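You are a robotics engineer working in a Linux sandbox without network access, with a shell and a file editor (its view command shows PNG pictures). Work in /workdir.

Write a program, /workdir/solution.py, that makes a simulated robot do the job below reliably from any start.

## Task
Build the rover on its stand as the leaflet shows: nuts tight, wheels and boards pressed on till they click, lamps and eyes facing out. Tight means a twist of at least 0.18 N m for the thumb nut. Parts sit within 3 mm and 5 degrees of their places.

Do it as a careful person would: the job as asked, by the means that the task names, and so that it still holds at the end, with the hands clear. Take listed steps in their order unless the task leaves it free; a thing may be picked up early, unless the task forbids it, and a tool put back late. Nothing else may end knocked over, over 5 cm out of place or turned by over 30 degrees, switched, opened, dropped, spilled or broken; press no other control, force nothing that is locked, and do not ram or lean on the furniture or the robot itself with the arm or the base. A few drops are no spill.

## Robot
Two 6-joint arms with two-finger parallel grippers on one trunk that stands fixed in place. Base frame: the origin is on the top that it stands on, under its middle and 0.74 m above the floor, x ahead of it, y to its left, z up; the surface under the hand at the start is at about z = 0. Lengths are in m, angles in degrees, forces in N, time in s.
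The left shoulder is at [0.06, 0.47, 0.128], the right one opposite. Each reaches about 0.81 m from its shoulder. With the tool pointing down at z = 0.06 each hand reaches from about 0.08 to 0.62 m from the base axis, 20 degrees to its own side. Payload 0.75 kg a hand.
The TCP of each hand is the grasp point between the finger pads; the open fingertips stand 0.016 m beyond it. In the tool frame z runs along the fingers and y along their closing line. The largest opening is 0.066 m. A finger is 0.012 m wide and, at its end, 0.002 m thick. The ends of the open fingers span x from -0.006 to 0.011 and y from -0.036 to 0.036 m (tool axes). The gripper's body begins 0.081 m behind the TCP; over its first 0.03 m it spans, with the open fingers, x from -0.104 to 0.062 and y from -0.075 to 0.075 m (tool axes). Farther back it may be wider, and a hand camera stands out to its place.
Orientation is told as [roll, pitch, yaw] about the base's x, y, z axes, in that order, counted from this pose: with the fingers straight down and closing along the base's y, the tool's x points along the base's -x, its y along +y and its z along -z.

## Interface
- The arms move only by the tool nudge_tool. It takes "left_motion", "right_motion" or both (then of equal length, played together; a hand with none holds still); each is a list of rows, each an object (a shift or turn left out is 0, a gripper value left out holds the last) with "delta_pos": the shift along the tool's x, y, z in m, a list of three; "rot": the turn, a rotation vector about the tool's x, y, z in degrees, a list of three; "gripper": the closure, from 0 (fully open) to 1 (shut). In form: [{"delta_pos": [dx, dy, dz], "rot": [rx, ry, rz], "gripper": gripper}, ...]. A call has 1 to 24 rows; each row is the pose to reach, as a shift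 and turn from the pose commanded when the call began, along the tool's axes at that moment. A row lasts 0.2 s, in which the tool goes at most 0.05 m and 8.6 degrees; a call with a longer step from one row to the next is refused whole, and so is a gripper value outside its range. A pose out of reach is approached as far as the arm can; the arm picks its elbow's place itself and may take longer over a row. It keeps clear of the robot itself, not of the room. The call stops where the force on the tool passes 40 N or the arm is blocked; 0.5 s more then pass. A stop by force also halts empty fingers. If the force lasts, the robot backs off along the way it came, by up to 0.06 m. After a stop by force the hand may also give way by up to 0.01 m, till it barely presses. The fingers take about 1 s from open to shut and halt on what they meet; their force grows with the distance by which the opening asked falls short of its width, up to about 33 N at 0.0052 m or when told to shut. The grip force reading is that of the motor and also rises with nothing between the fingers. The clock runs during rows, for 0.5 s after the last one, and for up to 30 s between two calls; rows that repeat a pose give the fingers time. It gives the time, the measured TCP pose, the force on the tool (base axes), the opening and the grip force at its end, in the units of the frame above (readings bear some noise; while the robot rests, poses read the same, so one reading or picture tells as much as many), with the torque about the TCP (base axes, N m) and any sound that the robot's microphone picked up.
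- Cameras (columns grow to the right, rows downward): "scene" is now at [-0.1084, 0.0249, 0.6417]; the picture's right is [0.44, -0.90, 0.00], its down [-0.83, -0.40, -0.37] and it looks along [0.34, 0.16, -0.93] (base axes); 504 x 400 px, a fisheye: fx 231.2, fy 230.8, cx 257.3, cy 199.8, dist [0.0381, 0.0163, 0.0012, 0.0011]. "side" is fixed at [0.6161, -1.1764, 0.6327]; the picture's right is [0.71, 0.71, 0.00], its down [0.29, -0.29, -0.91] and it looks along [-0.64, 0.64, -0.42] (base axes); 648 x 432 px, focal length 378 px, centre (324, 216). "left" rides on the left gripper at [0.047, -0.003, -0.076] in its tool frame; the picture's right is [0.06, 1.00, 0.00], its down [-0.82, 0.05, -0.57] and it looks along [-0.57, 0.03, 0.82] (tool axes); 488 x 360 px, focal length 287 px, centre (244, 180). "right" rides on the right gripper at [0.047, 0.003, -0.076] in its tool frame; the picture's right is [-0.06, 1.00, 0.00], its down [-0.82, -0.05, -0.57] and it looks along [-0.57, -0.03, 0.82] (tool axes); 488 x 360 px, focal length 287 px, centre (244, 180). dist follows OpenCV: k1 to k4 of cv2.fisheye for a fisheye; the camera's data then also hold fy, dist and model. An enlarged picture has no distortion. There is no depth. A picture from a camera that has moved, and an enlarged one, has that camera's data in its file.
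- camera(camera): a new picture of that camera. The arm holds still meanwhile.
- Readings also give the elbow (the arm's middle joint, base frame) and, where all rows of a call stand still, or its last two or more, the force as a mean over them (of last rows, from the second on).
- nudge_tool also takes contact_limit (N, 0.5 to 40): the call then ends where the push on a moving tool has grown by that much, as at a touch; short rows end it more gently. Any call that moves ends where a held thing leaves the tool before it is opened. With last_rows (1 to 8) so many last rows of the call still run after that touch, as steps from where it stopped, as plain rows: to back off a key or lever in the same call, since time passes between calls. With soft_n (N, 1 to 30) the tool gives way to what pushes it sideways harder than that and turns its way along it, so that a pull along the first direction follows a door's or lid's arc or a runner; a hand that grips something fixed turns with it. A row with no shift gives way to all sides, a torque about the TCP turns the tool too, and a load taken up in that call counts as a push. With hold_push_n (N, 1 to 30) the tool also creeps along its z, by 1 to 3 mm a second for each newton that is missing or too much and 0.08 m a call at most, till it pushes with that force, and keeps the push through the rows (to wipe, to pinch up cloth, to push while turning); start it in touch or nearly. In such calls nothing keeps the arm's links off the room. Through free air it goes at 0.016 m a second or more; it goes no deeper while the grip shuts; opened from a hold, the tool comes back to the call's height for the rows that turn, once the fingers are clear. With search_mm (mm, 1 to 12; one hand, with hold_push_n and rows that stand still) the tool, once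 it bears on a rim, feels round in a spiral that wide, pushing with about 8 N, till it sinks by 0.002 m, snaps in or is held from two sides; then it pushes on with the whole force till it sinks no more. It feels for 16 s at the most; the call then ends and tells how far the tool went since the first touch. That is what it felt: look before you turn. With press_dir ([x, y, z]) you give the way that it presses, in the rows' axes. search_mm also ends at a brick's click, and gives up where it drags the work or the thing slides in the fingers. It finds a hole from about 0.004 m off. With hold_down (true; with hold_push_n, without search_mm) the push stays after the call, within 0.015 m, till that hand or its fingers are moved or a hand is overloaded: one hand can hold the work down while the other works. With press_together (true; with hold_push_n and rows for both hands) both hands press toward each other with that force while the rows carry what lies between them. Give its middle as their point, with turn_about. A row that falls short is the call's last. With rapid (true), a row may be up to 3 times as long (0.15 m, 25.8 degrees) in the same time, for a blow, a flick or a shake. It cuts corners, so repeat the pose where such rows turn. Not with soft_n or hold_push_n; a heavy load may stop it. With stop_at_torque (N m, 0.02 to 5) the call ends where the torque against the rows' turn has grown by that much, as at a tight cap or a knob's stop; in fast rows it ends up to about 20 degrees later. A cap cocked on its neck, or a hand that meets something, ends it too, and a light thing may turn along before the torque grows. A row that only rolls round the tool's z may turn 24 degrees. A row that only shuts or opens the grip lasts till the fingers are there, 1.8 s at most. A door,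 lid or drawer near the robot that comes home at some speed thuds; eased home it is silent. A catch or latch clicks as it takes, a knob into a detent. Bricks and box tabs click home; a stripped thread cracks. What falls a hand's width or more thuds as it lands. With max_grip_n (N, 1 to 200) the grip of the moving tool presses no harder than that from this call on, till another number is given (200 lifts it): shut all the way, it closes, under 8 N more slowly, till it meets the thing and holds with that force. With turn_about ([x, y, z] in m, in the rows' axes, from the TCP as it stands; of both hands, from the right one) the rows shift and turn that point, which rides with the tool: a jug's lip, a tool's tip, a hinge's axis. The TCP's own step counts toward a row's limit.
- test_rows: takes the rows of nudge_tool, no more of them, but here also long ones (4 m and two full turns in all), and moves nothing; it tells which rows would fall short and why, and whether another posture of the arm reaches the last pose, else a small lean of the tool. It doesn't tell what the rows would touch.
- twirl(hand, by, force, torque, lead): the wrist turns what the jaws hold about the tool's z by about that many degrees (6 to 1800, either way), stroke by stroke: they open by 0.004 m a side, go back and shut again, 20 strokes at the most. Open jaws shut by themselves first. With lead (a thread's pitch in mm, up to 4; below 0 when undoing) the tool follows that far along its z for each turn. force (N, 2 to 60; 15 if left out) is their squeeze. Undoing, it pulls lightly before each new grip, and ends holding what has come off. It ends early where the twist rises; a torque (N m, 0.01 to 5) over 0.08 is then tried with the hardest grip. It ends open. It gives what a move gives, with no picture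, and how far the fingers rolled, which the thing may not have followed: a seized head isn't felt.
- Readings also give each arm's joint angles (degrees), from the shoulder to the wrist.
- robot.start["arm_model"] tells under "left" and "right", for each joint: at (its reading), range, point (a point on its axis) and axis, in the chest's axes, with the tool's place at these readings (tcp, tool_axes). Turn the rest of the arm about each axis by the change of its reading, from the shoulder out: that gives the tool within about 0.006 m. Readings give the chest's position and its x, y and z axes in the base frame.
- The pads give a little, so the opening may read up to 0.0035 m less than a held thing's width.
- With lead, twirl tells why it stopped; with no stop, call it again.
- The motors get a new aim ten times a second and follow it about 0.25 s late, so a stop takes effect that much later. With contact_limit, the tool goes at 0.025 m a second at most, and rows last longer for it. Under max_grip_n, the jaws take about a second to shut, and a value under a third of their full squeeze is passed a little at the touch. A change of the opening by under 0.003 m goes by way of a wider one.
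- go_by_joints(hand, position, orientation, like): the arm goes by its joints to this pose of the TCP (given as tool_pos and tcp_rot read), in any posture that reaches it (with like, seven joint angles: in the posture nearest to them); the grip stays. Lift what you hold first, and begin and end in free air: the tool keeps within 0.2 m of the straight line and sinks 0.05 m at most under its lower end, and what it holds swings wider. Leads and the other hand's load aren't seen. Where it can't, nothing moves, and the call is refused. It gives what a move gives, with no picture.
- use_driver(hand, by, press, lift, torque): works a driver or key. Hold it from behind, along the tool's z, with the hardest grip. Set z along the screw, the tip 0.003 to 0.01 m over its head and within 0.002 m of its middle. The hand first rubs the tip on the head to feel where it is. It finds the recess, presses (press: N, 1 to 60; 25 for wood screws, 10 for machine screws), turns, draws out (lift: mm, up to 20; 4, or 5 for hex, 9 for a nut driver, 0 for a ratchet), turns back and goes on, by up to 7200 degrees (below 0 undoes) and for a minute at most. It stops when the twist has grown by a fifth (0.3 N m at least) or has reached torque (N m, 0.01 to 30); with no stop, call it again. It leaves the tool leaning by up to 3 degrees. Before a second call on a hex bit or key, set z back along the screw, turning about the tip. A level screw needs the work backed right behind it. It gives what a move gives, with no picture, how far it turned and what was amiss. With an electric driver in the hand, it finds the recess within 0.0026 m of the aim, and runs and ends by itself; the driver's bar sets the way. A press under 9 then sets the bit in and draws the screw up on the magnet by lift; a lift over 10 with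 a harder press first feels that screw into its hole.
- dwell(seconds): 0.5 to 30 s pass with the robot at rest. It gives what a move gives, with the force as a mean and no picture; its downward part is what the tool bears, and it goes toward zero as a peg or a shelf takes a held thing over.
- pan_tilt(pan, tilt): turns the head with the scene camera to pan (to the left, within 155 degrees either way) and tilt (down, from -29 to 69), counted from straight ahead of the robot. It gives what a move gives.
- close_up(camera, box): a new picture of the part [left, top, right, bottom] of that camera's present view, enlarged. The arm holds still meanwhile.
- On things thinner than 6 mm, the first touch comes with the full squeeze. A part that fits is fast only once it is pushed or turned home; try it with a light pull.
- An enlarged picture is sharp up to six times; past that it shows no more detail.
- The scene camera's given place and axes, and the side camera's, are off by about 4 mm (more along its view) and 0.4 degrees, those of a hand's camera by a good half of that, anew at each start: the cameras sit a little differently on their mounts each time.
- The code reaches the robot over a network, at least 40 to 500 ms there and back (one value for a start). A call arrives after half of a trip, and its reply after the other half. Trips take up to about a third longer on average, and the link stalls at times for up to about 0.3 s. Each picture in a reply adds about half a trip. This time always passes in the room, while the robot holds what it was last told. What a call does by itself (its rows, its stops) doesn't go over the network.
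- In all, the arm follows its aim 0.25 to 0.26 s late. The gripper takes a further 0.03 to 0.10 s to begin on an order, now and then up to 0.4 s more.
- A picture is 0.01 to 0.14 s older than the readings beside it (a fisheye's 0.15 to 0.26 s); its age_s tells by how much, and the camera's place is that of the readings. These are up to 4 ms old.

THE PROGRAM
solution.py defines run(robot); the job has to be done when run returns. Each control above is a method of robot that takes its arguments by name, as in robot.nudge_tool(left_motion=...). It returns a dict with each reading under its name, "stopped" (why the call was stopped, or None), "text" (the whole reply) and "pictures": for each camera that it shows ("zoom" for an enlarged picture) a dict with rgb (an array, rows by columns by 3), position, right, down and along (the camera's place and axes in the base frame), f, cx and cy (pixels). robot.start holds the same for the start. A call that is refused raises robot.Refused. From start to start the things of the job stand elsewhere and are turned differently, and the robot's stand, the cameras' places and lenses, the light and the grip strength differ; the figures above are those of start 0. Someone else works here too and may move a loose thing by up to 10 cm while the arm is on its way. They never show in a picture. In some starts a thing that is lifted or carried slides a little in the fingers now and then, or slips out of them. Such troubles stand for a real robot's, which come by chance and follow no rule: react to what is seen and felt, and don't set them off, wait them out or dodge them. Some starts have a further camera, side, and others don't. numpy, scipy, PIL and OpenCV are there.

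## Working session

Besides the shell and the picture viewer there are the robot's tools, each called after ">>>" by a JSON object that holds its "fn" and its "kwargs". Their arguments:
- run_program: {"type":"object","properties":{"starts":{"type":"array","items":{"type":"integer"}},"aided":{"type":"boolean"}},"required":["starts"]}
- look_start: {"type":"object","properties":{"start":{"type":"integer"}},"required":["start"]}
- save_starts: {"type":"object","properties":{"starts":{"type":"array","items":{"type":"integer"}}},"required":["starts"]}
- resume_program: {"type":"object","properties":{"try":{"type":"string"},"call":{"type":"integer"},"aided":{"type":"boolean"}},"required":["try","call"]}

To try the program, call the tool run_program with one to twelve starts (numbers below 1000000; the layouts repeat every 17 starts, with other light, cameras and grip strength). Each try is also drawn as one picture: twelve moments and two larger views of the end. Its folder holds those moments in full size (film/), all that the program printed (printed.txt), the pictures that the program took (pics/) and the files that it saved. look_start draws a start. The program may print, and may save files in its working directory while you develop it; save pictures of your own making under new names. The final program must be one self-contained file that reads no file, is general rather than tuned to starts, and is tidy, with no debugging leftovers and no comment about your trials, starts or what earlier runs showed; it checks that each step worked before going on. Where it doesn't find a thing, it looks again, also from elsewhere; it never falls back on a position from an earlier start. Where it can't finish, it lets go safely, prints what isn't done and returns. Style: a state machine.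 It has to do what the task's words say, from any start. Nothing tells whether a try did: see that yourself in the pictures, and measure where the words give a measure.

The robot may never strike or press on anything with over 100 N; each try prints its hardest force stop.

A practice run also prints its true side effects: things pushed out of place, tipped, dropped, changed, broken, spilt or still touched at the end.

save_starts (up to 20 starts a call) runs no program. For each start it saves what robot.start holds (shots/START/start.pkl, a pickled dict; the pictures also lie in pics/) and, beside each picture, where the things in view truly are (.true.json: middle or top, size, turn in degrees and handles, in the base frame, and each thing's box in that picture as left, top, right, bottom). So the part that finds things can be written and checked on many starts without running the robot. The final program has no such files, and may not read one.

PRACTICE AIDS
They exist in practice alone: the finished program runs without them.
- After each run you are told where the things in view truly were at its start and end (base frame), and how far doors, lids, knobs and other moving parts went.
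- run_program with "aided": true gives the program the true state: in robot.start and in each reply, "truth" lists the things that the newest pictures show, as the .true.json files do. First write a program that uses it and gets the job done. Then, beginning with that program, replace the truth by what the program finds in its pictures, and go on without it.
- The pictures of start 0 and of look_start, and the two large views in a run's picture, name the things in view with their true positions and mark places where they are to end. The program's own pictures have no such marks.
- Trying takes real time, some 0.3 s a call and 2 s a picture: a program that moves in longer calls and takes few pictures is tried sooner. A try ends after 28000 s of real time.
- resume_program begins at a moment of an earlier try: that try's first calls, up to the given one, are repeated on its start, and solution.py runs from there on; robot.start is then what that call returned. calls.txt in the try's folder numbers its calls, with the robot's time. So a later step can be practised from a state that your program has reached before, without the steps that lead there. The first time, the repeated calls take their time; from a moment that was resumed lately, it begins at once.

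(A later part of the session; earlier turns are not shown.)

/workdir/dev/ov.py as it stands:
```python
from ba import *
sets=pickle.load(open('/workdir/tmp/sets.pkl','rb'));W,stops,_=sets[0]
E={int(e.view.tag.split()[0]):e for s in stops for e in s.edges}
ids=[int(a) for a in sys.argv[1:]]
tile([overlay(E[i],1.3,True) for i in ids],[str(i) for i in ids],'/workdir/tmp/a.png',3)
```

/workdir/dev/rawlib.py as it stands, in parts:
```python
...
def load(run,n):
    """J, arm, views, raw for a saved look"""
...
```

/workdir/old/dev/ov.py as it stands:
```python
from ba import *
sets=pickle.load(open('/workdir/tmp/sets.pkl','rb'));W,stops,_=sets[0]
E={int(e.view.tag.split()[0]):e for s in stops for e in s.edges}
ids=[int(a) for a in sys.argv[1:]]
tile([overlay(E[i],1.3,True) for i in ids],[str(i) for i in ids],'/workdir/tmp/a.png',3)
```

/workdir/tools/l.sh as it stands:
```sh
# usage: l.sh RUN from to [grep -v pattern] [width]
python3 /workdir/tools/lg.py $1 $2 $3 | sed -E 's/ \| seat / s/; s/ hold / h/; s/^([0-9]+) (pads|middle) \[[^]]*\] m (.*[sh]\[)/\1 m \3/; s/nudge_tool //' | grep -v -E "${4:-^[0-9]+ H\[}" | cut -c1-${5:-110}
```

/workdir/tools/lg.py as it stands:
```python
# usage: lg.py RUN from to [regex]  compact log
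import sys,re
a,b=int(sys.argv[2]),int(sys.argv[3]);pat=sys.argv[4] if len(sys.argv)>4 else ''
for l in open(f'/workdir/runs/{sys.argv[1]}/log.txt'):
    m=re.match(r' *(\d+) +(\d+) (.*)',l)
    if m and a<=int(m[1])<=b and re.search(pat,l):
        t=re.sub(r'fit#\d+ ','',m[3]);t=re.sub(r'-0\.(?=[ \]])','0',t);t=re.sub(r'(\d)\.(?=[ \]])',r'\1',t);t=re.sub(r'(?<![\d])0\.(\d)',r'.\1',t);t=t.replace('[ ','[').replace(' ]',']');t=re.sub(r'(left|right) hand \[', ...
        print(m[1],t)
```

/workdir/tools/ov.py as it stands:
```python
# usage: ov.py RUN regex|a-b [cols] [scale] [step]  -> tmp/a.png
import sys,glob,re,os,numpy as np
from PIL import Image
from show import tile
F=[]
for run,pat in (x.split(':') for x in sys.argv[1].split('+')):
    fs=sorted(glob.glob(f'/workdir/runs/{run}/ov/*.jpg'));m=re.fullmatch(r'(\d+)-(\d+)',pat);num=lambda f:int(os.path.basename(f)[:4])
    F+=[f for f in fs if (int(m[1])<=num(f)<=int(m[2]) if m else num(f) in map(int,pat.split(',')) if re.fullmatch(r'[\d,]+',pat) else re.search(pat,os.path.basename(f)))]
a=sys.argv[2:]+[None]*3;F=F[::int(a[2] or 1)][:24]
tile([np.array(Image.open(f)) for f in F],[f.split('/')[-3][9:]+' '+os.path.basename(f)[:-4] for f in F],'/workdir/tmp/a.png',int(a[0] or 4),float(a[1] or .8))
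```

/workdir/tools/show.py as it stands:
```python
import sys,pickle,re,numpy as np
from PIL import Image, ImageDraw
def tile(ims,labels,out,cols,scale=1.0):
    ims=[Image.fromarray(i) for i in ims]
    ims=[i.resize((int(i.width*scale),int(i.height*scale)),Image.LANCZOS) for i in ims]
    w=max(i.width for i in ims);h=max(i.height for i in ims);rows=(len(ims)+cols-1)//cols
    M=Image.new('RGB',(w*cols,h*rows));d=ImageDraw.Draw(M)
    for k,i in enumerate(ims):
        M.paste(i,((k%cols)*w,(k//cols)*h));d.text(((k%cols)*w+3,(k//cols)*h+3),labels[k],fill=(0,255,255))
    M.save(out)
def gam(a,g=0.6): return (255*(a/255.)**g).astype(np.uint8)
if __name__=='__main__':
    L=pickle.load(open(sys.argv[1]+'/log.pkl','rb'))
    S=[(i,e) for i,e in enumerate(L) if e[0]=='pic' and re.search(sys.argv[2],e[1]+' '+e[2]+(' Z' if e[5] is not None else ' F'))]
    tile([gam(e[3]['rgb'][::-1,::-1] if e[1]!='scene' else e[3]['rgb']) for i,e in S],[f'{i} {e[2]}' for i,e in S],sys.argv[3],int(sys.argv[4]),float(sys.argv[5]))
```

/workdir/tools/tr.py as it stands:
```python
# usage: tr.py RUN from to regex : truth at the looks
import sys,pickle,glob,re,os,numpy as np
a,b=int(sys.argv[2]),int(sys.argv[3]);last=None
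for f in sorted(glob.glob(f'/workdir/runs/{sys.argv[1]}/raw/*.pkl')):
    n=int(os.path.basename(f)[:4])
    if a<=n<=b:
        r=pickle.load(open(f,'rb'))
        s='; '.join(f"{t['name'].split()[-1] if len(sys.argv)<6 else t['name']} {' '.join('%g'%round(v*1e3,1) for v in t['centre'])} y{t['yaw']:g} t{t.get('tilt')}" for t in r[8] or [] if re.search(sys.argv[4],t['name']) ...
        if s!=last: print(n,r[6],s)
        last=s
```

```bash
cd /workdir; grep -E '== (screw|tighten|insert|take) rear nut' runs/022_start5/log.txt | head -5; python3 - <<'E'
import pickle,glob,os
for run,a,b in(('022_start5',640,1080),('022_start1',647,860)):
  o=[]
  for f in sorted(glob.glob(f'/workdir/runs/{run}/raw/*.pkl')):
    n=int(os.path.basename(f)[:4])
    if a<=n<=b:
        r=pickle.load(open(f,'rb'));o+=[f"{n}{r[6][:2]}:{t['centre'][2]*1e3:g}/{t['yaw']:g}" for t in r[8] or [] if 'nut' in t['name'] and t['centre'][2]>.05]
  print(*o)
E
python3 tools/lg.py 022_start5 660 800 roll | sed -E 's/^([0-9]+) roll (\S+) lag (\S+) axis \[(.*)\] T (\S+) (\S+) (\S+)/\1 \2:\3,\5,\7/' | grep -v ',3[2-4]\.' | head -40 | tr '\n' '|'
```

```text
 571    434 == take rear nut 
 581    448 == insert rear nut 
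 602    470 == take rear nut 
 614    485 == insert rear nut 
 640    508 == take rear nut 
650br:112/-79 653in:97/-79 656in:88/-79 659sc:83/-79 663sc:79/-78 676sc:79/102 680sc:79/-77 684sc:79/103 690sc:79/-77 694sc:79/103 698sc:79/-77 702sc:79/103 711sc:79/-77 715sc:79/103 719sc:79/-77 723sc:79/102 725ti:79/102 743ti:79/58 757ti:79/14 774ti:79/-33 788ti:79/-79 810ti:79/-125 826ti:79/-169 842ti:79/146 858ti:79/100 872ti:79/54 890ti:79/9 904ti:79/-36 923ti:79/-81 944ti:79/-130 961ti:79/-176 980ti:79/139 999ti:79/90 1018ti:79/44 1034ti:79/-4 1056ti:79/-54
647br:109/-87 650in:95/-86 656in:85/-86 659sc:85/-86 663sc:85/-86 676sc:84/94 680sc:84/-85 691sc:83/96 695sc:83/-83 701sc:82/99 710sc:82/-80 714sc:81/102 718sc:81/-75 722sc:80/117 726sc:80/-62 732sc:79/119 734ti:79/119 753ti:79/74 767ti:79/29 785ti:79/-16 806ti:79/-61 820ti:79/-100 837in:79/-118 842ap:79/-118 844ta:79/-118 848ta:79/-118 852br:110/-86 852br:79/-118 855in:94/-86 855in:79/-118 860in:85/-86 860in:79/-118
674 -29.3:-.33,.01,23.5|678 -29.5:-.16,-.02,23.3|682 -29.1:-.51,.01,23.3|688 -29.3:-.34,.0,23.4|692 -29.1:-.53,-.02,23.5|696 -29.3:-.36,-.06,23.4|700 -29.4:-.22,.0,23.4|709 -29.3:-.31,.0,23.3|713 -29.2:-.42,.07,23.2|717 -29.3:-.32,.0,23.5|721 -29.5:-.14,-.04,23.2|732 77.5:-.28,.03,24.8|733 72.4:-.14,.01,24.8|734 67.6:-.35,.07,24.8|735 62.7:-.45,-.01,24.8|736 57.5:-.25,.01,24.8|737 52.5:-.25,-.02,24.8|738 47.4:-.15,.04,24.8|739 42.5:-.23,-.01,24.8|740 37.6:-.33,.0,24.8|746 77.6:-.33,.0,24.4|747 72.5:-.28,.0,24.4|748 67.5:-.24,.02,24.4|749 62.7:-.45,.03,24.4|750 57.7:-.44,.04,24.4|751 52.6:-.35,.02,24.4|752 47.7:-.44,.0,24.4|753 42.6:-.34,.04,24.4|754 37.5:-.25,.0,24.4|763 77.6:-.33,-.01,24.4|764 72.6:-.34,.06,24.4|765 67.4:-.14,.04,24.4|766 62.5:-.24,.01,24.4|767 57.4:-.1,-.01,24.4|768 52.5:-.24,.03,24.4|769 47.6:-.34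,.02,24.4|770 42.6:-.3,-.01,24.4|771 37.7:-.45,.02,24.4|777 77.8:-.54,.03,24.6|778 72.7:-.44,.01,24.6|
```

```bash
cd /workdir; python3 tools/lg.py 022_start5 546 660 'approach|candid|!!|^ *55[0-9].*middle' | cut -c1-170; python3 tools/tr.py 022_start5 640 660 nut | tail -2; for s in 2:556 3:1326 3:1523 16:676 16:1351 16:1569; do n=${s#*:}; echo "# $s"; python3 tools/lg.py 022_start${s%:*} $((n-4)) $((n+32)) "approach|candid|!!|^ *$n .*middle" | cut -c1-150; done; python3 tools/ov.py '022_start5:551+022_start2:556+022_start3:1326,1522+022_start16:676,1351,1569,1715' 4 0.7
```

```text
548 == approach rear nut l yaw -1>-11 tilt 0 w 25.2 screw
551 middle [0 0 .1 0 0 -.3] m .47/147 
551 middle [-.1 0 .2 -.1 .1 -4.4] m .47/145 
551 !! trouble PartLost it is not where it was
563 candidates 7s .90 [45 176 11] [0 0 61];
566 candidates 6s .56 [45 176 17] [47 173 2]; .43 [23 141 17] [-1 -108 143];
568 == approach rear nut l yaw 14>0 tilt 142 w 25.2 [38 176 17]
599 == approach rear nut l yaw -0>0 tilt 52 w 25.2 [44 176 4]
637 == approach rear nut l yaw -1>-11 tilt 0 w 25.2 screw
656 insert nut 47 224 11 y-91 t0; nut 252 12 88 y-79 t179
659 screw nut 47 224 11 y-91 t0; nut 251 12 83 y-79 t179
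# 2:556
553 == approach rear nut l yaw 4>10 tilt 0 w 25.2 screw
556 middle [0 0 .1 0 0 -.3] m .46/146 
556 middle [0 0 .1 -.2 -.1 -3.7] m .46/146 
556 !! trouble PartLost it is not where it was
568 candidates 7s .91 [80 158 11] [0 0 12];
571 candidates 6s .52 [79 159 16] [2 3 -6];
573 == approach rear nut l yaw -6>10 tilt 0 w 25.2 screw
# 3:1326
1323 == approach computer r yaw -3>-0 tilt 15 w 29.6 [230 60 0]
1326 middle [-.1 .1 0 0 0 0] m .01/409 
1326 middle [-6 .9 0 0 0 1] m .02/375 
1326 !! trouble PartLost it is not where it was
1338 candidates 9s .75 [235 -231 10] [-5 9 -9]; .54 [179 -83 73] [-76 -72 -70]; .45 [140 -88 15] [0 0 -14]; .39 [266 -287 22] [-48 47 -88];
1341 candidates 6s .65 [231 -231 12] [0 0 -7]; .39 [265 -212 11] [-110 123 -28]; .25 [252 -193 10] [-169 -1 0]; .23 [243 -255 34] [-32 89 28];
1343 == approach computer r yaw -7>-8 tilt 0 w 29.6 press
# 3:1523
1520 == approach left light bar r yaw 82>82 tilt 0 w 51.6 lower
1523 middle [1.4 2.5 0 0 0 2.8] m .29/149 | seat [-4.2 .2 .4 0 0 2.8]
1523 middle [1.8 3.4 0 -.2 -.1 -.2] m .46/148 | seat [-5.1 .5 .4 .1 -.2 -.2]
1523 !! trouble PartLost it is not where it was
1535 candidates 7s .72 [162 -21 79] [0 0 83]; .68 [108 -81 11] [-75 -65 -76]; .66 [88 -76 33] [-1 -115 126]; .63 [104 2 39] [-47 132 -110];
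1538 candidates 5s .82 [164 -21 80] [87 75 56]; .70 [138 11 2] [-2 91 -2]; .45 [151 -57 96] [-132 -118 -10]; .40 [190 -14 60] [91 -1 -1];
1538 !! trouble PartLost no grip reaches it
1550 candidates 7s .74 [162 -21 79] [0 0 83]; .67 [108 -81 11] [-75 -65 -75]; .66 [88 -76 33] [-1 -116 126]; .62 [189 -10 62] [-84 -28 26];
1553 candidates 5s .77 [163 -20 79] [0 0 -97]; .68 [140 13 3] [0 90 0]; .36 [137 -42 131] [-76 -73 64]; .36 [151 -52 100] [0 0 80];
1555 == approach left light bar r yaw 83>83 tilt 0 w 51.6 lower
# 16:676
673 == approach rear nut l yaw 9>-12 tilt 0 w 25.2 screw
676 middle [0 .1 .1 0 0 -.2] m .49/146 
676 middle [-.1 .1 .2 -.1 -.1 -2.6] m .50/145 
676 !! trouble PartLost it is not where it was
688 candidates 8s .91 [76 156 11] [0 0 169];
691 candidates 6s .47 [72 157 22] [-78 87 -62]; .42 [88 118 19] [-6 102 -139];
691 !! trouble PartLost no grip reaches it
703 candidates 6s .91 [75 156 11] [0 0 86];
706 candidates 6s .47 [73 157 19] [-86 81 -53]; .38 [85 122 17] [48 59 -70];
706 !! trouble PartLost no grip reaches it
# 16:1351
1348 == approach computer r yaw 82>90 tilt 0 w 59.6 [110 -120 0]
1351 middle [-.2 -.3 0 0 0 .1] m .01/441 | seat [29.5 -82.7 4 0 0 -7.4]
1351 middle [-.3 .1 0 0 0 1.1] m .01/441 | seat [29.3 -82.3 4 0 0 -6.5]
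1351 !! trouble PartLost it is not where it was
1363 candidates 8s .79 [233 -240 10] [-4 10 -11]; .50 [161 -65 73] [-69 -70 -68]; .45 [16 -202 17] [-84 -71 59]; .41 [253 -301 22] [-43 48 -90];
1366 candidates 5s .73 [230 -239 11] [-1 0 -10]; .33 [254 -260 20] [77 62 74]; .25 [248 -199 8] [19 169 -17]; .20 [233 -258 34] [-121 15 121];
1368 == approach computer r yaw -10>-13 tilt 0 w 29.6 press
# 16:1569
1565 == approach right light bar r yaw 172>77 tilt 0 w 51.6 lower
1569 middle [-.4 .1 -.1 0 0 2.5] m .50/267 
1569 middle [-.5 .1 -.3 .1 1.1 2.6] m .54/265 
1569 !! trouble PartLost it is not where it was
1582 candidates 7s .79 [9 -304 15] [7 160 30]; .37 [-87 -247 26] [28 111 111]; .35 [55 -363 20] [126 -128 0]; .34 [-91 -261 9] [0 0 -179];
1585 candidates 5s .77 [7 -302 13] [-1 -1 -8]; .72 [-35 -294 15] [7 88 -4]; .31 [33 -337 13] [3 -180 0]; .18 [-9 -338 11] [-1 -105 7];
1590 == approach right light bar r yaw -7>77 tilt 23 w 51.6 lower
1597 !! trouble PartLost the fingers closed to 53.4 mm
```

View /workdir/tmp/a.png

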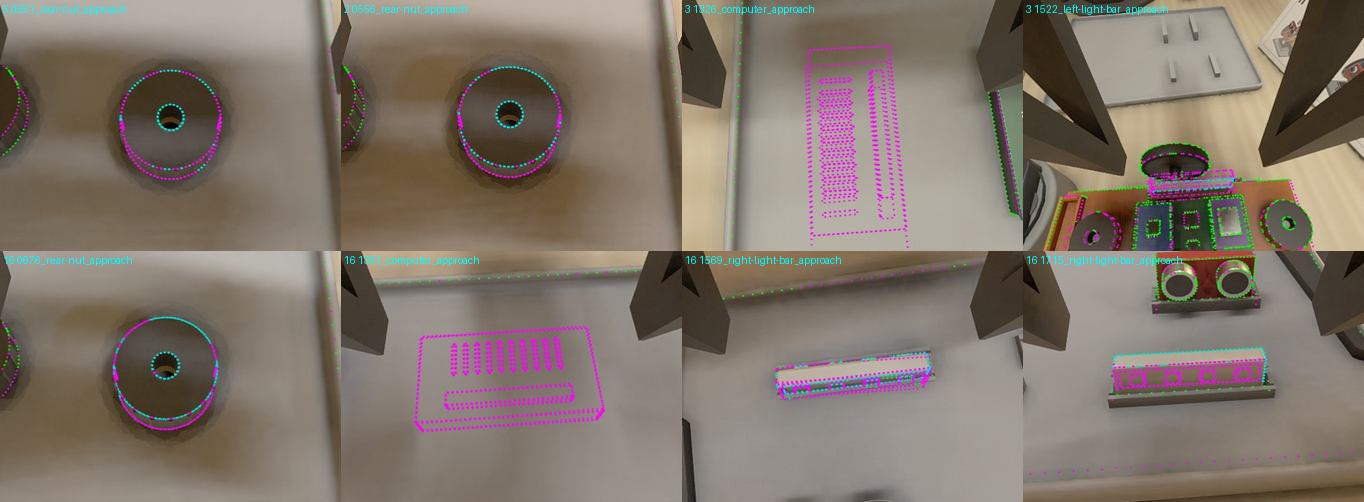

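```bash
cd /workdir; sh tools/l.sh 022_start3 1463 1520 'mv z1[3-9]|middle \[|== (take|bring|choose)' | head -56; python3 tools/tr.py 022_start3 1470 1525 'light bar' | cut -d';' -f1 | tr '\n' ';'; python3 tools/ov.py '022_start3:1472-1520' 4 0.7 2
```

```text
1464 mv z53 [.4 1.5 1.7 0 .1 .1] F [0 2 4]
1466 H[2 2.1 .2 .1 -.2 0] m .99/157 
1467 mv z26 [.5 .6 .3 0 0 -.1] F [0 0 3]
1468 H[-.2 .1 .2 .2 -.1 .1] m .85/80 
1469 mv z11 [-1.3 -.4 0 -.1 -.1 .1] F [0 1 3]
1470 mv z11 [-.9 .8 -1.1 .2 0 .1] F [1 -3 0]
1471 mv z11 [-.3 -.7 .4 .1 .2 -.1] F [0 0 -7]
1472 grip 0 -> 50.8 32.9 went [-.1 -.3 1.1 -.1 0 0]
1474 H[.6 1 -.8 -.1 -.1 .1] m .75/133 
1474 m .76/113 h[0 0 -1.2 0 0 -.2]
1474 m .78/114 h[-.4 -.1 -.6 .1 .9 -.1]
1475 mv z28 [1.3 .9 .4 0 .1 0] F [1 0 -6]
1476 mv z107 [-.4 -.9 -1.3 -.1 .1 .1] F [0 1 4]
1478 H[-.7 -.2 -.5 0 -.2 .1] m .80/888 
1478 m .96/168 s[1.2 1.2 25.7 .1 -.3 .3] h[-.1 -.1 -1.3 0 .3 -.1]
1478 == insert left light bar 
1479 mv z89 [-.5 -.6 -.9 0 .3 .2] F [0 2 5]
1481 H[.1 .3 -.1 -.1 -.2 .1] m .76/798 
1481 m .90/176 s[.4 .5 8.6 .1 -.1 .2] h[-.1 -.1 -1.5 0 .3 -.1]
1482 mv z79 [2.1 -.4 4.7 -.1 -.5 -.2] F [0 3 14]
1484 H[.1 .4 -.4 0 -.1 -.1] m .43/726 
1484 !! trouble SiteLost the hand does not see what it should
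1484 == retreat left light bar 
1486 mv z89 [-.3 .2 -1.8 .1 0 -.1] F [0 0 -5]
1493 stand [-.5 -.9 0 0 0 -1.4] m .86/652 
1493 refind stand [158.7 -44.8 0] -7.3 True
1494 mv z107 [.6 -.5 -1 .2 .3 -.2] F [1 1 4]
1496 H[1.2 -.1 -.1 0 0 .8] m .77/794 
1496 m .94/152 s[-1.6 .7 24.6 -.1 -.5 .8] h[-.1 -.2 -3.1 0 .2 .1]
1496 == insert left light bar 
1497 mv z91 [-.1 -.3 -.2 -.1 .2 .3] F [2 7 2]
1499 H[0 -.2 0 -.1 -.1 0] m .76/827 
1499 m .86/174 s[.2 .4 9.5 .1 -.2 .3] h[-.2 -.1 -3.1 0 .3 .2]
1499 m .88/176 s[.3 .4 9.8 -.2 -.1 .4] h[-.3 -.1 -2.8 .2 .2 .3]
1500 mv z88 [.1 .6 .6 0 0 -.1] F [1 2 2]
1501 mv z81 [.5 .8 .6 .1 .1 0] F [0 2 8]
1503 H[.2 .1 0 -.1 -.2 0] m .73/783 
1503 m .95/102 s[-.6 -.9 .3 -.1 0 0] h[-.2 -.2 -3 0 .3 .1]
1503 == lower left light bar 
1504 mv z78 [1.9 .7 3.3 .1 -.4 0] F [1 5 13]
1506 H[-.3 0 -.4 0 -.1 -.3] m .50/769 
1506 !! trouble SiteLost the hand does not see what it should
1506 == retreat left light bar 
1509 grip 58.6 -> 59.1 .0 went [0 .3 .1 .1 0 0]
1510 grip 66.0 -> 65.7 .1 went [0 -.4 0 -.1 0 0]
1511 mv z107 [.2 0 -.9 0 0 0] F [0 2 -5]
1518 stand [2.6 -.6 0 0 0 -.1] m .85/690 
1518 refind stand [158.7 -44.6 0] -7.3 True
1520 == approach left light bar r yaw 82>82 tilt 0 w 51.6 lower
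1474 take bar 19 -226 13 y177 t0;1478 bring bar 157 -24 106 y83 t1;1481 insert bar 156 -24 89 y83 t1;1484 insert bar 157 -21 85 y83 t1;1496 bring bar 157 -21 105 y83 t1;1499 insert bar 157 -23 90 y83 t1;1503 insert bar 155 -22 80 y82 t1;1506 lower bar 156 -21 80 y83 t0;1523 approach bar 155 -23 80 y82 t0;
```

View /workdir/tmp/a.png

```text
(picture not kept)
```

```bash
cd /workdir && wc -l src/* dev/*.py tools/*
```

```text
     82 src/a_geometry.py
    182 src/b_shapes.py
    155 src/c_kit.py
    199 src/d_vision.py
    376 src/e_arm.py
    318 src/f_bench.py
     69 src/g_leaflet.py
    103 src/h_planner.py
    439 src/i_job.py
      9 dev/an1.py
     10 dev/an10.py
     10 dev/an11.py
      4 dev/an12.py
      7 dev/an2.py
     14 dev/an3.py
     12 dev/an4.py
     27 dev/an5.py
     24 dev/an6.py
     21 dev/an7.py
     19 dev/an8.py
     15 dev/an9.py
     73 dev/ba.py
     48 dev/ba2.py
     73 dev/base.py
     25 dev/dry.py
     43 dev/fing.py
    119 dev/harness.py
     26 dev/kin.py
     24 dev/lib.py
     85 dev/mock.py
     87 dev/models.py
     17 dev/ortho.py
      5 dev/ov.py
     15 dev/plot.py
     20 dev/rawlib.py
     29 dev/reg.py
     42 dev/replay.py
     19 dev/stiff.py
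      0 tools/__pycache__
      2 tools/build.sh
     14 tools/fr.py
      2 tools/l.sh
      8 tools/lg.py
     15 tools/mont.py
     10 tools/ov.py
     15 tools/show.py
      3 tools/st.sh
      4 tools/stub.py
      7 tools/sub.py
     10 tools/tr.py
   2935 totalwc: tools/__pycache__: Is a directory
```

```bash
cd /workdir && cat src/i_job.py
```

```text
# ---------------------------------------------------------------- the job

class SiteLost(Trouble):
    """The hand's camera does not show the tray or the stand where it was."""


class PartLost(Trouble):
    """The part is not where it was."""


class Job:
    """The state machine. Each state does one thing, checks it, and names the next state."""

    MOST_SETBACKS = 9  # for one step
    NUT_OPENING = 34.0
    NUT_RISE = 6.2  # how high a nut rests on the start of its thread, whose pitch is 1 mm
    NUT_TORQUE = 0.29  # N m

    def __init__(self, robot):
        self.link = Link(robot)
        self.arms = [Arm(self.link, 'left'), Arm(self.link, 'right')]
        self.bench = Bench(self.link, self.arms)
        self.todo, self.reviewed = list(LEAFLET), False
        self.arm, self.plan, self.origin, self.held = self.arms[1], None, None, None
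        self.trouble, self.setbacks, self.lost = None, 0, False
        self.open_latches, self.turned = 0, 0.0
        self.state = 'survey'

    def run(self):
        while self.state:
            try:
                self.state = getattr(self, self.state)()
            except Trouble as trouble:
                self.trouble, self.setbacks = trouble, self.setbacks + 1
                self.lost = self.lost or isinstance(trouble, PartLost)
                if self.setbacks > self.MOST_SETBACKS + 6:
                    self.state = 'report'
                elif self.state != 'survey':
                    self.state = 'retreat'

    # States: finding the way

    def survey(self):
        """Clear the head's view, and find the trays and the stand."""
        self.link.call('pan_tilt', pan=(0, 15, -15)[self.setbacks % 3], tilt=68)
        for arm in self.arms:
            arm.reset_aim()
            arm.travel(shift(x=-15 * (self.setbacks % 3)) @ arm.home, 150, Arm.OPEN)
            if not self.bench.locate_camera(arm):
                raise Trouble('the fingers are not seen')
        if not self.bench.survey():
            raise Trouble('the kit is not found')
        self.setbacks = 0
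        return 'choose'

    def choose(self):
        """Pick the arm and the grip for the next part."""
        while self.todo and self.todo[0].finish == 'squeeze' and self.unlatched() <= 0:
            self.todo.pop(0)
        if self.setbacks > self.MOST_SETBACKS or (self.reviewed and not self.todo):
            return 'finish'
        if not self.todo:
            return 'review'
        if self.lost:
            return 'search'
        plan = Planner(self.bench, self.todo[0]).plan()
        if not plan:
            raise PartLost('no grip reaches it')
        self.use(plan.arm)
        if self.unknown_sites():
            return 'acquaint'
        self.plan, self.part.local = plan, self.part.local @ plan.like
        return 'approach'

    def acquaint(self):
        """Let an arm learn where its hand truly is over a tray or the stand."""
        arm, site = self.arm, self.unknown_sites()[0]
        arm.work_at(site)
        if site is self.bench.stand:
            self.go(site.pose @ shift(-25, 0, max(125, self.bench.top(site) + 50)))
            self.look()
            self.go(site.pose @ shift(-25, 0, self.bench.top(site) + 20))
        else:
            self.go(shift(150, np.sign(site.pose[1, 3]) * 235, 140))
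        self.look()
        arm.known.add(site)
        return 'choose'

    # States: moving a part

    def approach(self):
        """Bring the open hand over the part, and see that it is there."""
        part = self.part
        self.arm.work_at(self.bench.site_of(part))
        self.go(part.pose @ self.plan.hold @ shift(z=42), Arm.OPEN)
        if self.bench.locate_part(self.look(part), part, [2, 2, 0.3, 0.2, 0.2, 3], [5, 5, 0.5, 1, 1, 10]) < 0.5:
            raise PartLost('it is not where it was')
        return 'take'

    def take(self):
        """Close the fingers on the part, see how it sits in them, and lift it."""
        arm, part, plan = self.arm, self.part, self.plan
        rise = shift(z=min(carry(inv(plan.hold), part.shape.box())[:, 2].max(), 20) + 5)
        arm.move(part.pose @ plan.hold @ rise, opening=self.widest_opening())
        self.bench.locate_part(self.look(), part, [0.7, 0.7, 0.1, 0.1, 0.1, 1])
        goal = part.pose @ plan.hold
        arm.settle(goal @ rise, 1.2, 4)
        arm.move(goal, 4)
        arm.settle(goal, 1.2, 1.0)
        arm.grip(0, max_grip_n=200)
        if not self.grips():
            raise PartLost(f'the fingers closed to {arm.opening:.1f} mm')
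        self.origin, entered = part.pose, self.bench.is_entered(self.todo[0])
        views = self.look(part)
        slip = untwist(inv(arm.hand.pose) @ part.pose @ plan.hold)
        part.pose = arm.hand.pose @ twist(slip * [1, 0, 1, 0, 1, 0]) @ inv(plan.hold)
        arm.pads.local = shift(z=3)
        part.attach(arm.pads)
        self.bench.locate_part(views, part, [0.7, 0.4, 0.15, 0.3, 0.7, 0.7], [2, 0.5, 1, 1, 6, 1])
        self.held = arm.pads.local
        if entered:
            return plan.step.finish
        arm.move(shift(z=16) @ arm.hand.pose, 3)
        return 'bring'

    def bring(self):
        """Carry the part to where both it and its seat are in sight."""
        self.arm.work_at(self.bench.site_of(self.base))
        gate = self.hand_at(self.plan.step.entry + 5)
        aside = shift(-25, 30) if self.part.shape.size > LARGE else shift()
        self.go(shift(z=30 if self.is_sideways() else 18) @ gate @ aside)
        self.check_hold()
        return 'insert'

    def insert(self):
        """Feel the part into its lead-in."""
        arm, entry = self.arm, self.plan.step.entry
        for attempt in range(5):
            arm.move(self.hand_at(entry + 5), 6)
            self.check_hold()
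            arm.settle(self.hand_at(entry + 2.5), 0.7, 2, self.way())
            snaps = self.link.sounds.count('snap')
            for radius in 0, 1.8 + 0.5 * attempt:
                self.push(entry - 5, radius)
                if self.short() < entry - 2.5 or self.link.sounds.count('snap') > snaps:
                    return self.plan.step.finish
        raise Trouble('it does not go in')

    def lower(self):
        """Set the part all the way down."""
        for radius in 0, 1.2, 2:
            self.push(-3 - radius, radius)
            if self.short() < 1.3:
                return 'release'
        if self.short() > 2.2 and self.is_final():
            raise Trouble('it does not go home')
        return 'release'

    def press(self):
        """Press the part on till it clicks; with no click, try it with a light pull."""
        for beyond in (1.5, 3, 4.5) if self.is_sideways() else (4, 8, 12):
            for radius in 0, 1.2:
                if self.unlatched() > 0:
                    self.push(-beyond, radius)
            if 'snap' in self.link.sounds and self.short() < 2.5:
                return 'release'
        self.push(7)
        if self.short() > 3.5:
            raise Trouble('it does not click')
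        self.push(-1)
        return 'release'

    def squeeze(self):
        """Press a part again that may have popped off its latch."""
        for radius in 0, 1.2:
            if self.unlatched() > 0:
                self.push(-3 if self.is_sideways() else -5, radius)
        return 'release'

    def release(self):
        """Open the fingers and draw them clear."""
        self.let_go(self.plan.width + Planner.LEAVING_GAP)
        self.back_off()
        return 'inspect'

    def inspect(self):
        """See that the part stayed in its place."""
        part = self.part
        self.go(self.seat() @ self.plan.hold @ shift(z=42), Arm.OPEN)
        part.pose = self.seat()
        if self.bench.locate_part(self.look(part), part, [0.7, 0.7, 0.1, 0.1, 0.1, 1.5], [3, 3, 3, 6, 6, 6]) < 0.4:
            raise PartLost('it is not in its place')
        if not self.is_final():
            self.setbacks += 1
        elif self.bench.is_home(self.todo[0]):
            self.tick_off()
        else:
            raise Trouble('it sits askew')
        return 'choose'

    # States: a nut

    def screw(self):
        """Run the nut most of the way down with wide, light strokes."""
        arm = self.arm
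        if not self.turned:
            self.push(self.NUT_RISE - 3)
        self.let_go(self.NUT_OPENING)
        middle = float(np.clip(arm.joints[5], -80, 80))
        self.straddle(middle, TCP_TO_HAND[0, 3], 10)
        first, last = arm.farthest_roll(90), arm.farthest_roll(-90)
        while self.turned + first - last < 360 * (self.NUT_RISE - 0.6):
            arm.roll(first, self.NUT_OPENING)
            arm.roll(last, 0, max_grip_n=10)
            self.count_turn(first - last)
            if arm.twist() > 0.1:
                break
            self.straddle(middle, TCP_TO_HAND[0, 3], 10)
        return 'tighten'

    def tighten(self):
        """Turn the nut from flat to flat with a hard grip till the wrist feels enough torque."""
        arm = self.arm
        middle = float(np.clip(arm.posture(self.seat() @ self.plan.hold)[5], -148, 148))
        for _ in range(20):
            self.straddle(middle, 0.8, 5.5)
            arm.roll(middle + 22.5, self.NUT_OPENING)
            arm.grip(0, max_grip_n=200)
            for wrist in middle + np.arange(17.5, -23, -5):
                arm.roll(wrist, 0)
                self.count_turn(5)
                if arm.twist() > self.NUT_TORQUE:
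                    return 'release'
            arm.relax()
        raise Trouble('it does not get tight')

    # States: setbacks and the end

    def retreat(self):
        """Get clear after a trouble, and look at the bench anew from the head."""
        arm, trouble = self.arm, self.trouble
        arm.reset_aim()
        if self.is_carrying() and not self.grips():
            self.part.attach(self.bench.site_near(self.part.middle))
            self.lost = True
        elif self.is_carrying() and (self.bench.is_home(self.todo[0]) or self.setbacks > self.MOST_SETBACKS + 3):
            self.let_go(self.plan.width + Planner.LEAVING_GAP)
        if not self.is_carrying():
            arm.grip(min(Arm.OPEN, arm.opening + 8))
            self.back_off()
        elif norm((self.seat() - self.part.pose)[:3, 3]) < self.plan.step.entry + 2:
            arm.move(self.hand_at(self.plan.step.entry + 5), 3)
        self.go(arm.home)
        if arm.site:
            self.bench.refind(arm.site)
        if not self.is_carrying():
            return 'choose'
        self.lost = False
        if self.is_final() and (not isinstance(trouble, SiteLost) or self.setbacks > 2):
            self.plan = replace(self.plan, step=Planner(self.bench, self.todo[0]).setting_down(self.origin))
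        return 'bring'

    def search(self):
        """Look for a lost part from the head, then at the likeliest places from a hand."""
        bench, part = self.bench, self.part
        last = part.pose
        centre = np.r_[part.middle[:2], 10]
        for _, pose in bench.candidates(part, bench.overview([centre])[0], centre, 130, 2)[:3]:
            part.pose = pose
            self.use(min(self.arms, key=lambda arm: arm.distance(pose)))
            self.arm.work_at(bench.site_near(part.middle))
            self.go(self.vantage(part), Arm.OPEN)
            views = self.look()
            part.pose = bench.candidates(part, views, part.middle, 20, part.shape.size / 50)[0][1]
            part.attach(self.arm.site)
            if bench.locate_part(views, part, [1, 1, 0.3, 0.5, 0.5, 2]) > 0.6:
                self.lost = False
                return 'choose'
        part.pose = last
        raise PartLost('it is not found')

    def review(self):
        self.reviewed = True
        return 'choose'

    def finish(self):
        self.go(self.arm.home, Arm.OPEN)
        return 'report'

    def report(self):
        if self.todo:
            print(f'Stopped at the {self.todo[0].part}: {self.trouble}.')
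            print('Not done:', ', '.join(step.part for step in self.todo))
        else:
            print('The rover is built.')

    # What the states ask

    @property
    def part(self):
        return self.bench.named[self.todo[0].part]

    @property
    def base(self):
        return self.bench.named[self.plan.step.base]

    def seat(self):
        return self.bench.seat(self.plan.step)

    def way(self):
        return self.bench.way(self.plan.step)

    def short(self):
        return self.bench.short(self.plan.step)

    def hand_at(self, short):
        """Where the hand is when the part in it is this far from home."""
        return shift(*-short * self.way()) @ self.seat() @ inv(self.part.pose) @ self.arm.hand.pose

    def is_final(self):
        return self.plan.step is self.todo[0]

    def is_sideways(self):
        return self.way()[2] > -0.5

    def is_carrying(self):
        return bool(self.todo) and self.part.rides_on(self.arm.hand)

    def grips(self):
        """Whether the fingers stand as far apart as the part is wide, less what the pads give."""
        return abs(self.arm.opening + 1.2 - self.plan.width) < 3

    def unlatched(self):
        """How many latches are open, going by the clicks and pops."""
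        sounds = self.link.sounds
        return self.open_latches + (self.todo[0].finish == 'press') + sounds.count('pop') - sounds.count('snap')

    def unknown_sites(self):
        return [site for site in (self.bench.site_of(self.part), self.bench.stand) if site not in self.arm.known]

    def widest_opening(self):
        """How far the fingers may open round the part."""
        hand = self.part.pose @ self.plan.hold
        openings = np.minimum(Arm.OPEN, self.plan.width + np.linspace(Planner.TAKING_GAP, Planner.LEAVING_GAP, 4))
        return next((opening for opening in openings if self.bench.room(self.arm, hand, opening, self.part) > 2), openings[-1])

    def vantage(self, part):
        """A pose from which the hand sees a part from above."""
        above = shift(*part.middle[:2], max(part.corners[:, 2].max() + 40, self.bench.top(self.arm.site) + 15))
        poses = [above @ turn(z=angle) for angle in (0, 45, -45, 90, -90, 135, -135)]
        return next((pose for pose in poses if self.arm.reaches(pose) and self.arm.clears_body(pose)), above)

    # What the states do

    def use(self, arm):
        """Change arms, parking the other one."""
        if arm is not self.arm:
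            self.go(self.arm.home)
            self.arm = arm

    def go(self, goal, opening=None):
        arm = self.arm
        if norm((goal - arm.hand.pose)[:2, 3]) < 6 and norm(untwist(inv(goal) @ arm.hand.pose)[3:]) < 5:
            arm.move(arm.leaned(goal), opening=opening)
        else:
            arm.travel(goal, self.bench.travel_height(arm, goal), opening)

    def look(self, part=None, shoved=False):
        """Take pictures from the hand, and correct from them where it is. After a shove, the stand may have slid."""
        bench = self.bench
        views = bench.views(self.arm, part)
        if shoved:
            bench.locate(views, bench.group(bench.stand), bench.stand, FLAT * 1.5, slide=10)
        if not bench.locate_hand(self.arm, views, self.part if self.todo else None):
            raise SiteLost('the hand does not see what it should')
        return views

    def check_hold(self, shoved=False):
        """Measure how the part sits in the fingers."""
        bench, part, pads = self.bench, self.part, self.arm.pads
        if not self.grips():
            raise PartLost('it has left the fingers')
        pads.local = self.held
        views = self.look(part, shoved)
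        nod = np.clip(part.shape.size / 100, 0.5, 1.5)
        share = bench.locate_part(views, part, [0.12, 0.3, 1.5, 0.3, nod, 0.5], [1.5, 0.5, 3, 1, 8, 1])
        if np.abs(untwist(inv(self.held) @ pads.local)).max() > 1.4:
            self.held = pads.local
        if share < 0.3 and self.is_final():
            raise Trouble('it is not seen in the fingers')

    def push(self, short, radius=0.0):
        """Aim the part this far short of home, circling if a radius is given, and see where it got to."""
        goal = self.hand_at(short)
        self.arm.move(goal, np.clip(abs(self.short() - short) / 8, 1.5, 4), free=False)
        if radius:
            self.arm.wiggle(goal, self.way(), radius)
        self.check_hold(self.is_sideways())

    def let_go(self, opening):
        self.arm.relax()
        self.part.attach(self.base)
        self.arm.grip(min(Arm.OPEN, opening))

    def back_off(self):
        self.arm.move(self.arm.leaned(self.arm.hand.pose @ shift(z=25)), 4)

    def straddle(self, wrist, ahead, height):
        """Set the open fingertips round the nut, at a height over the deck, its axis `ahead` of their middle."""
        arm = self.arm
        arm.roll(wrist, self.NUT_OPENING)
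        self.look(shoved=True)
        goal = shift(*self.seat()[:3, 3]) @ turn(z=heading(arm.hand.pose)) @ shift(-ahead, 0, height)
        if norm((goal - arm.hand.pose)[:3, 3]) > 1.2:
            arm.settle(goal, 0.8, 0.7, tries=8)
            arm.relax()

    def count_turn(self, angle):
        if not self.grips():
            raise PartLost('it is not on its post')
        self.turned += angle
        self.part.pose = self.seat() @ shift(z=max(0, self.NUT_RISE - self.turned / 360))

    def tick_off(self):
        """Close a step. If a latch has popped, the pressed parts are to be pressed again."""
        unlatched, step = self.unlatched(), self.todo.pop(0)
        self.setbacks, self.turned = 0, 0.0
        if self.todo and self.todo[0].finish == 'squeeze':
            return
        self.open_latches = max(0, unlatched) if 'pop' in self.link.sounds else 0
        self.link.sounds.clear()
        pressed = [other for other in LEAFLET if other.finish == 'press' and other not in self.todo]
        self.todo[:0] = [replace(other, finish='squeeze') for other in sorted(pressed, key=lambda other: other.way != step.way)]


def run(robot):
    Job(robot).run()
```

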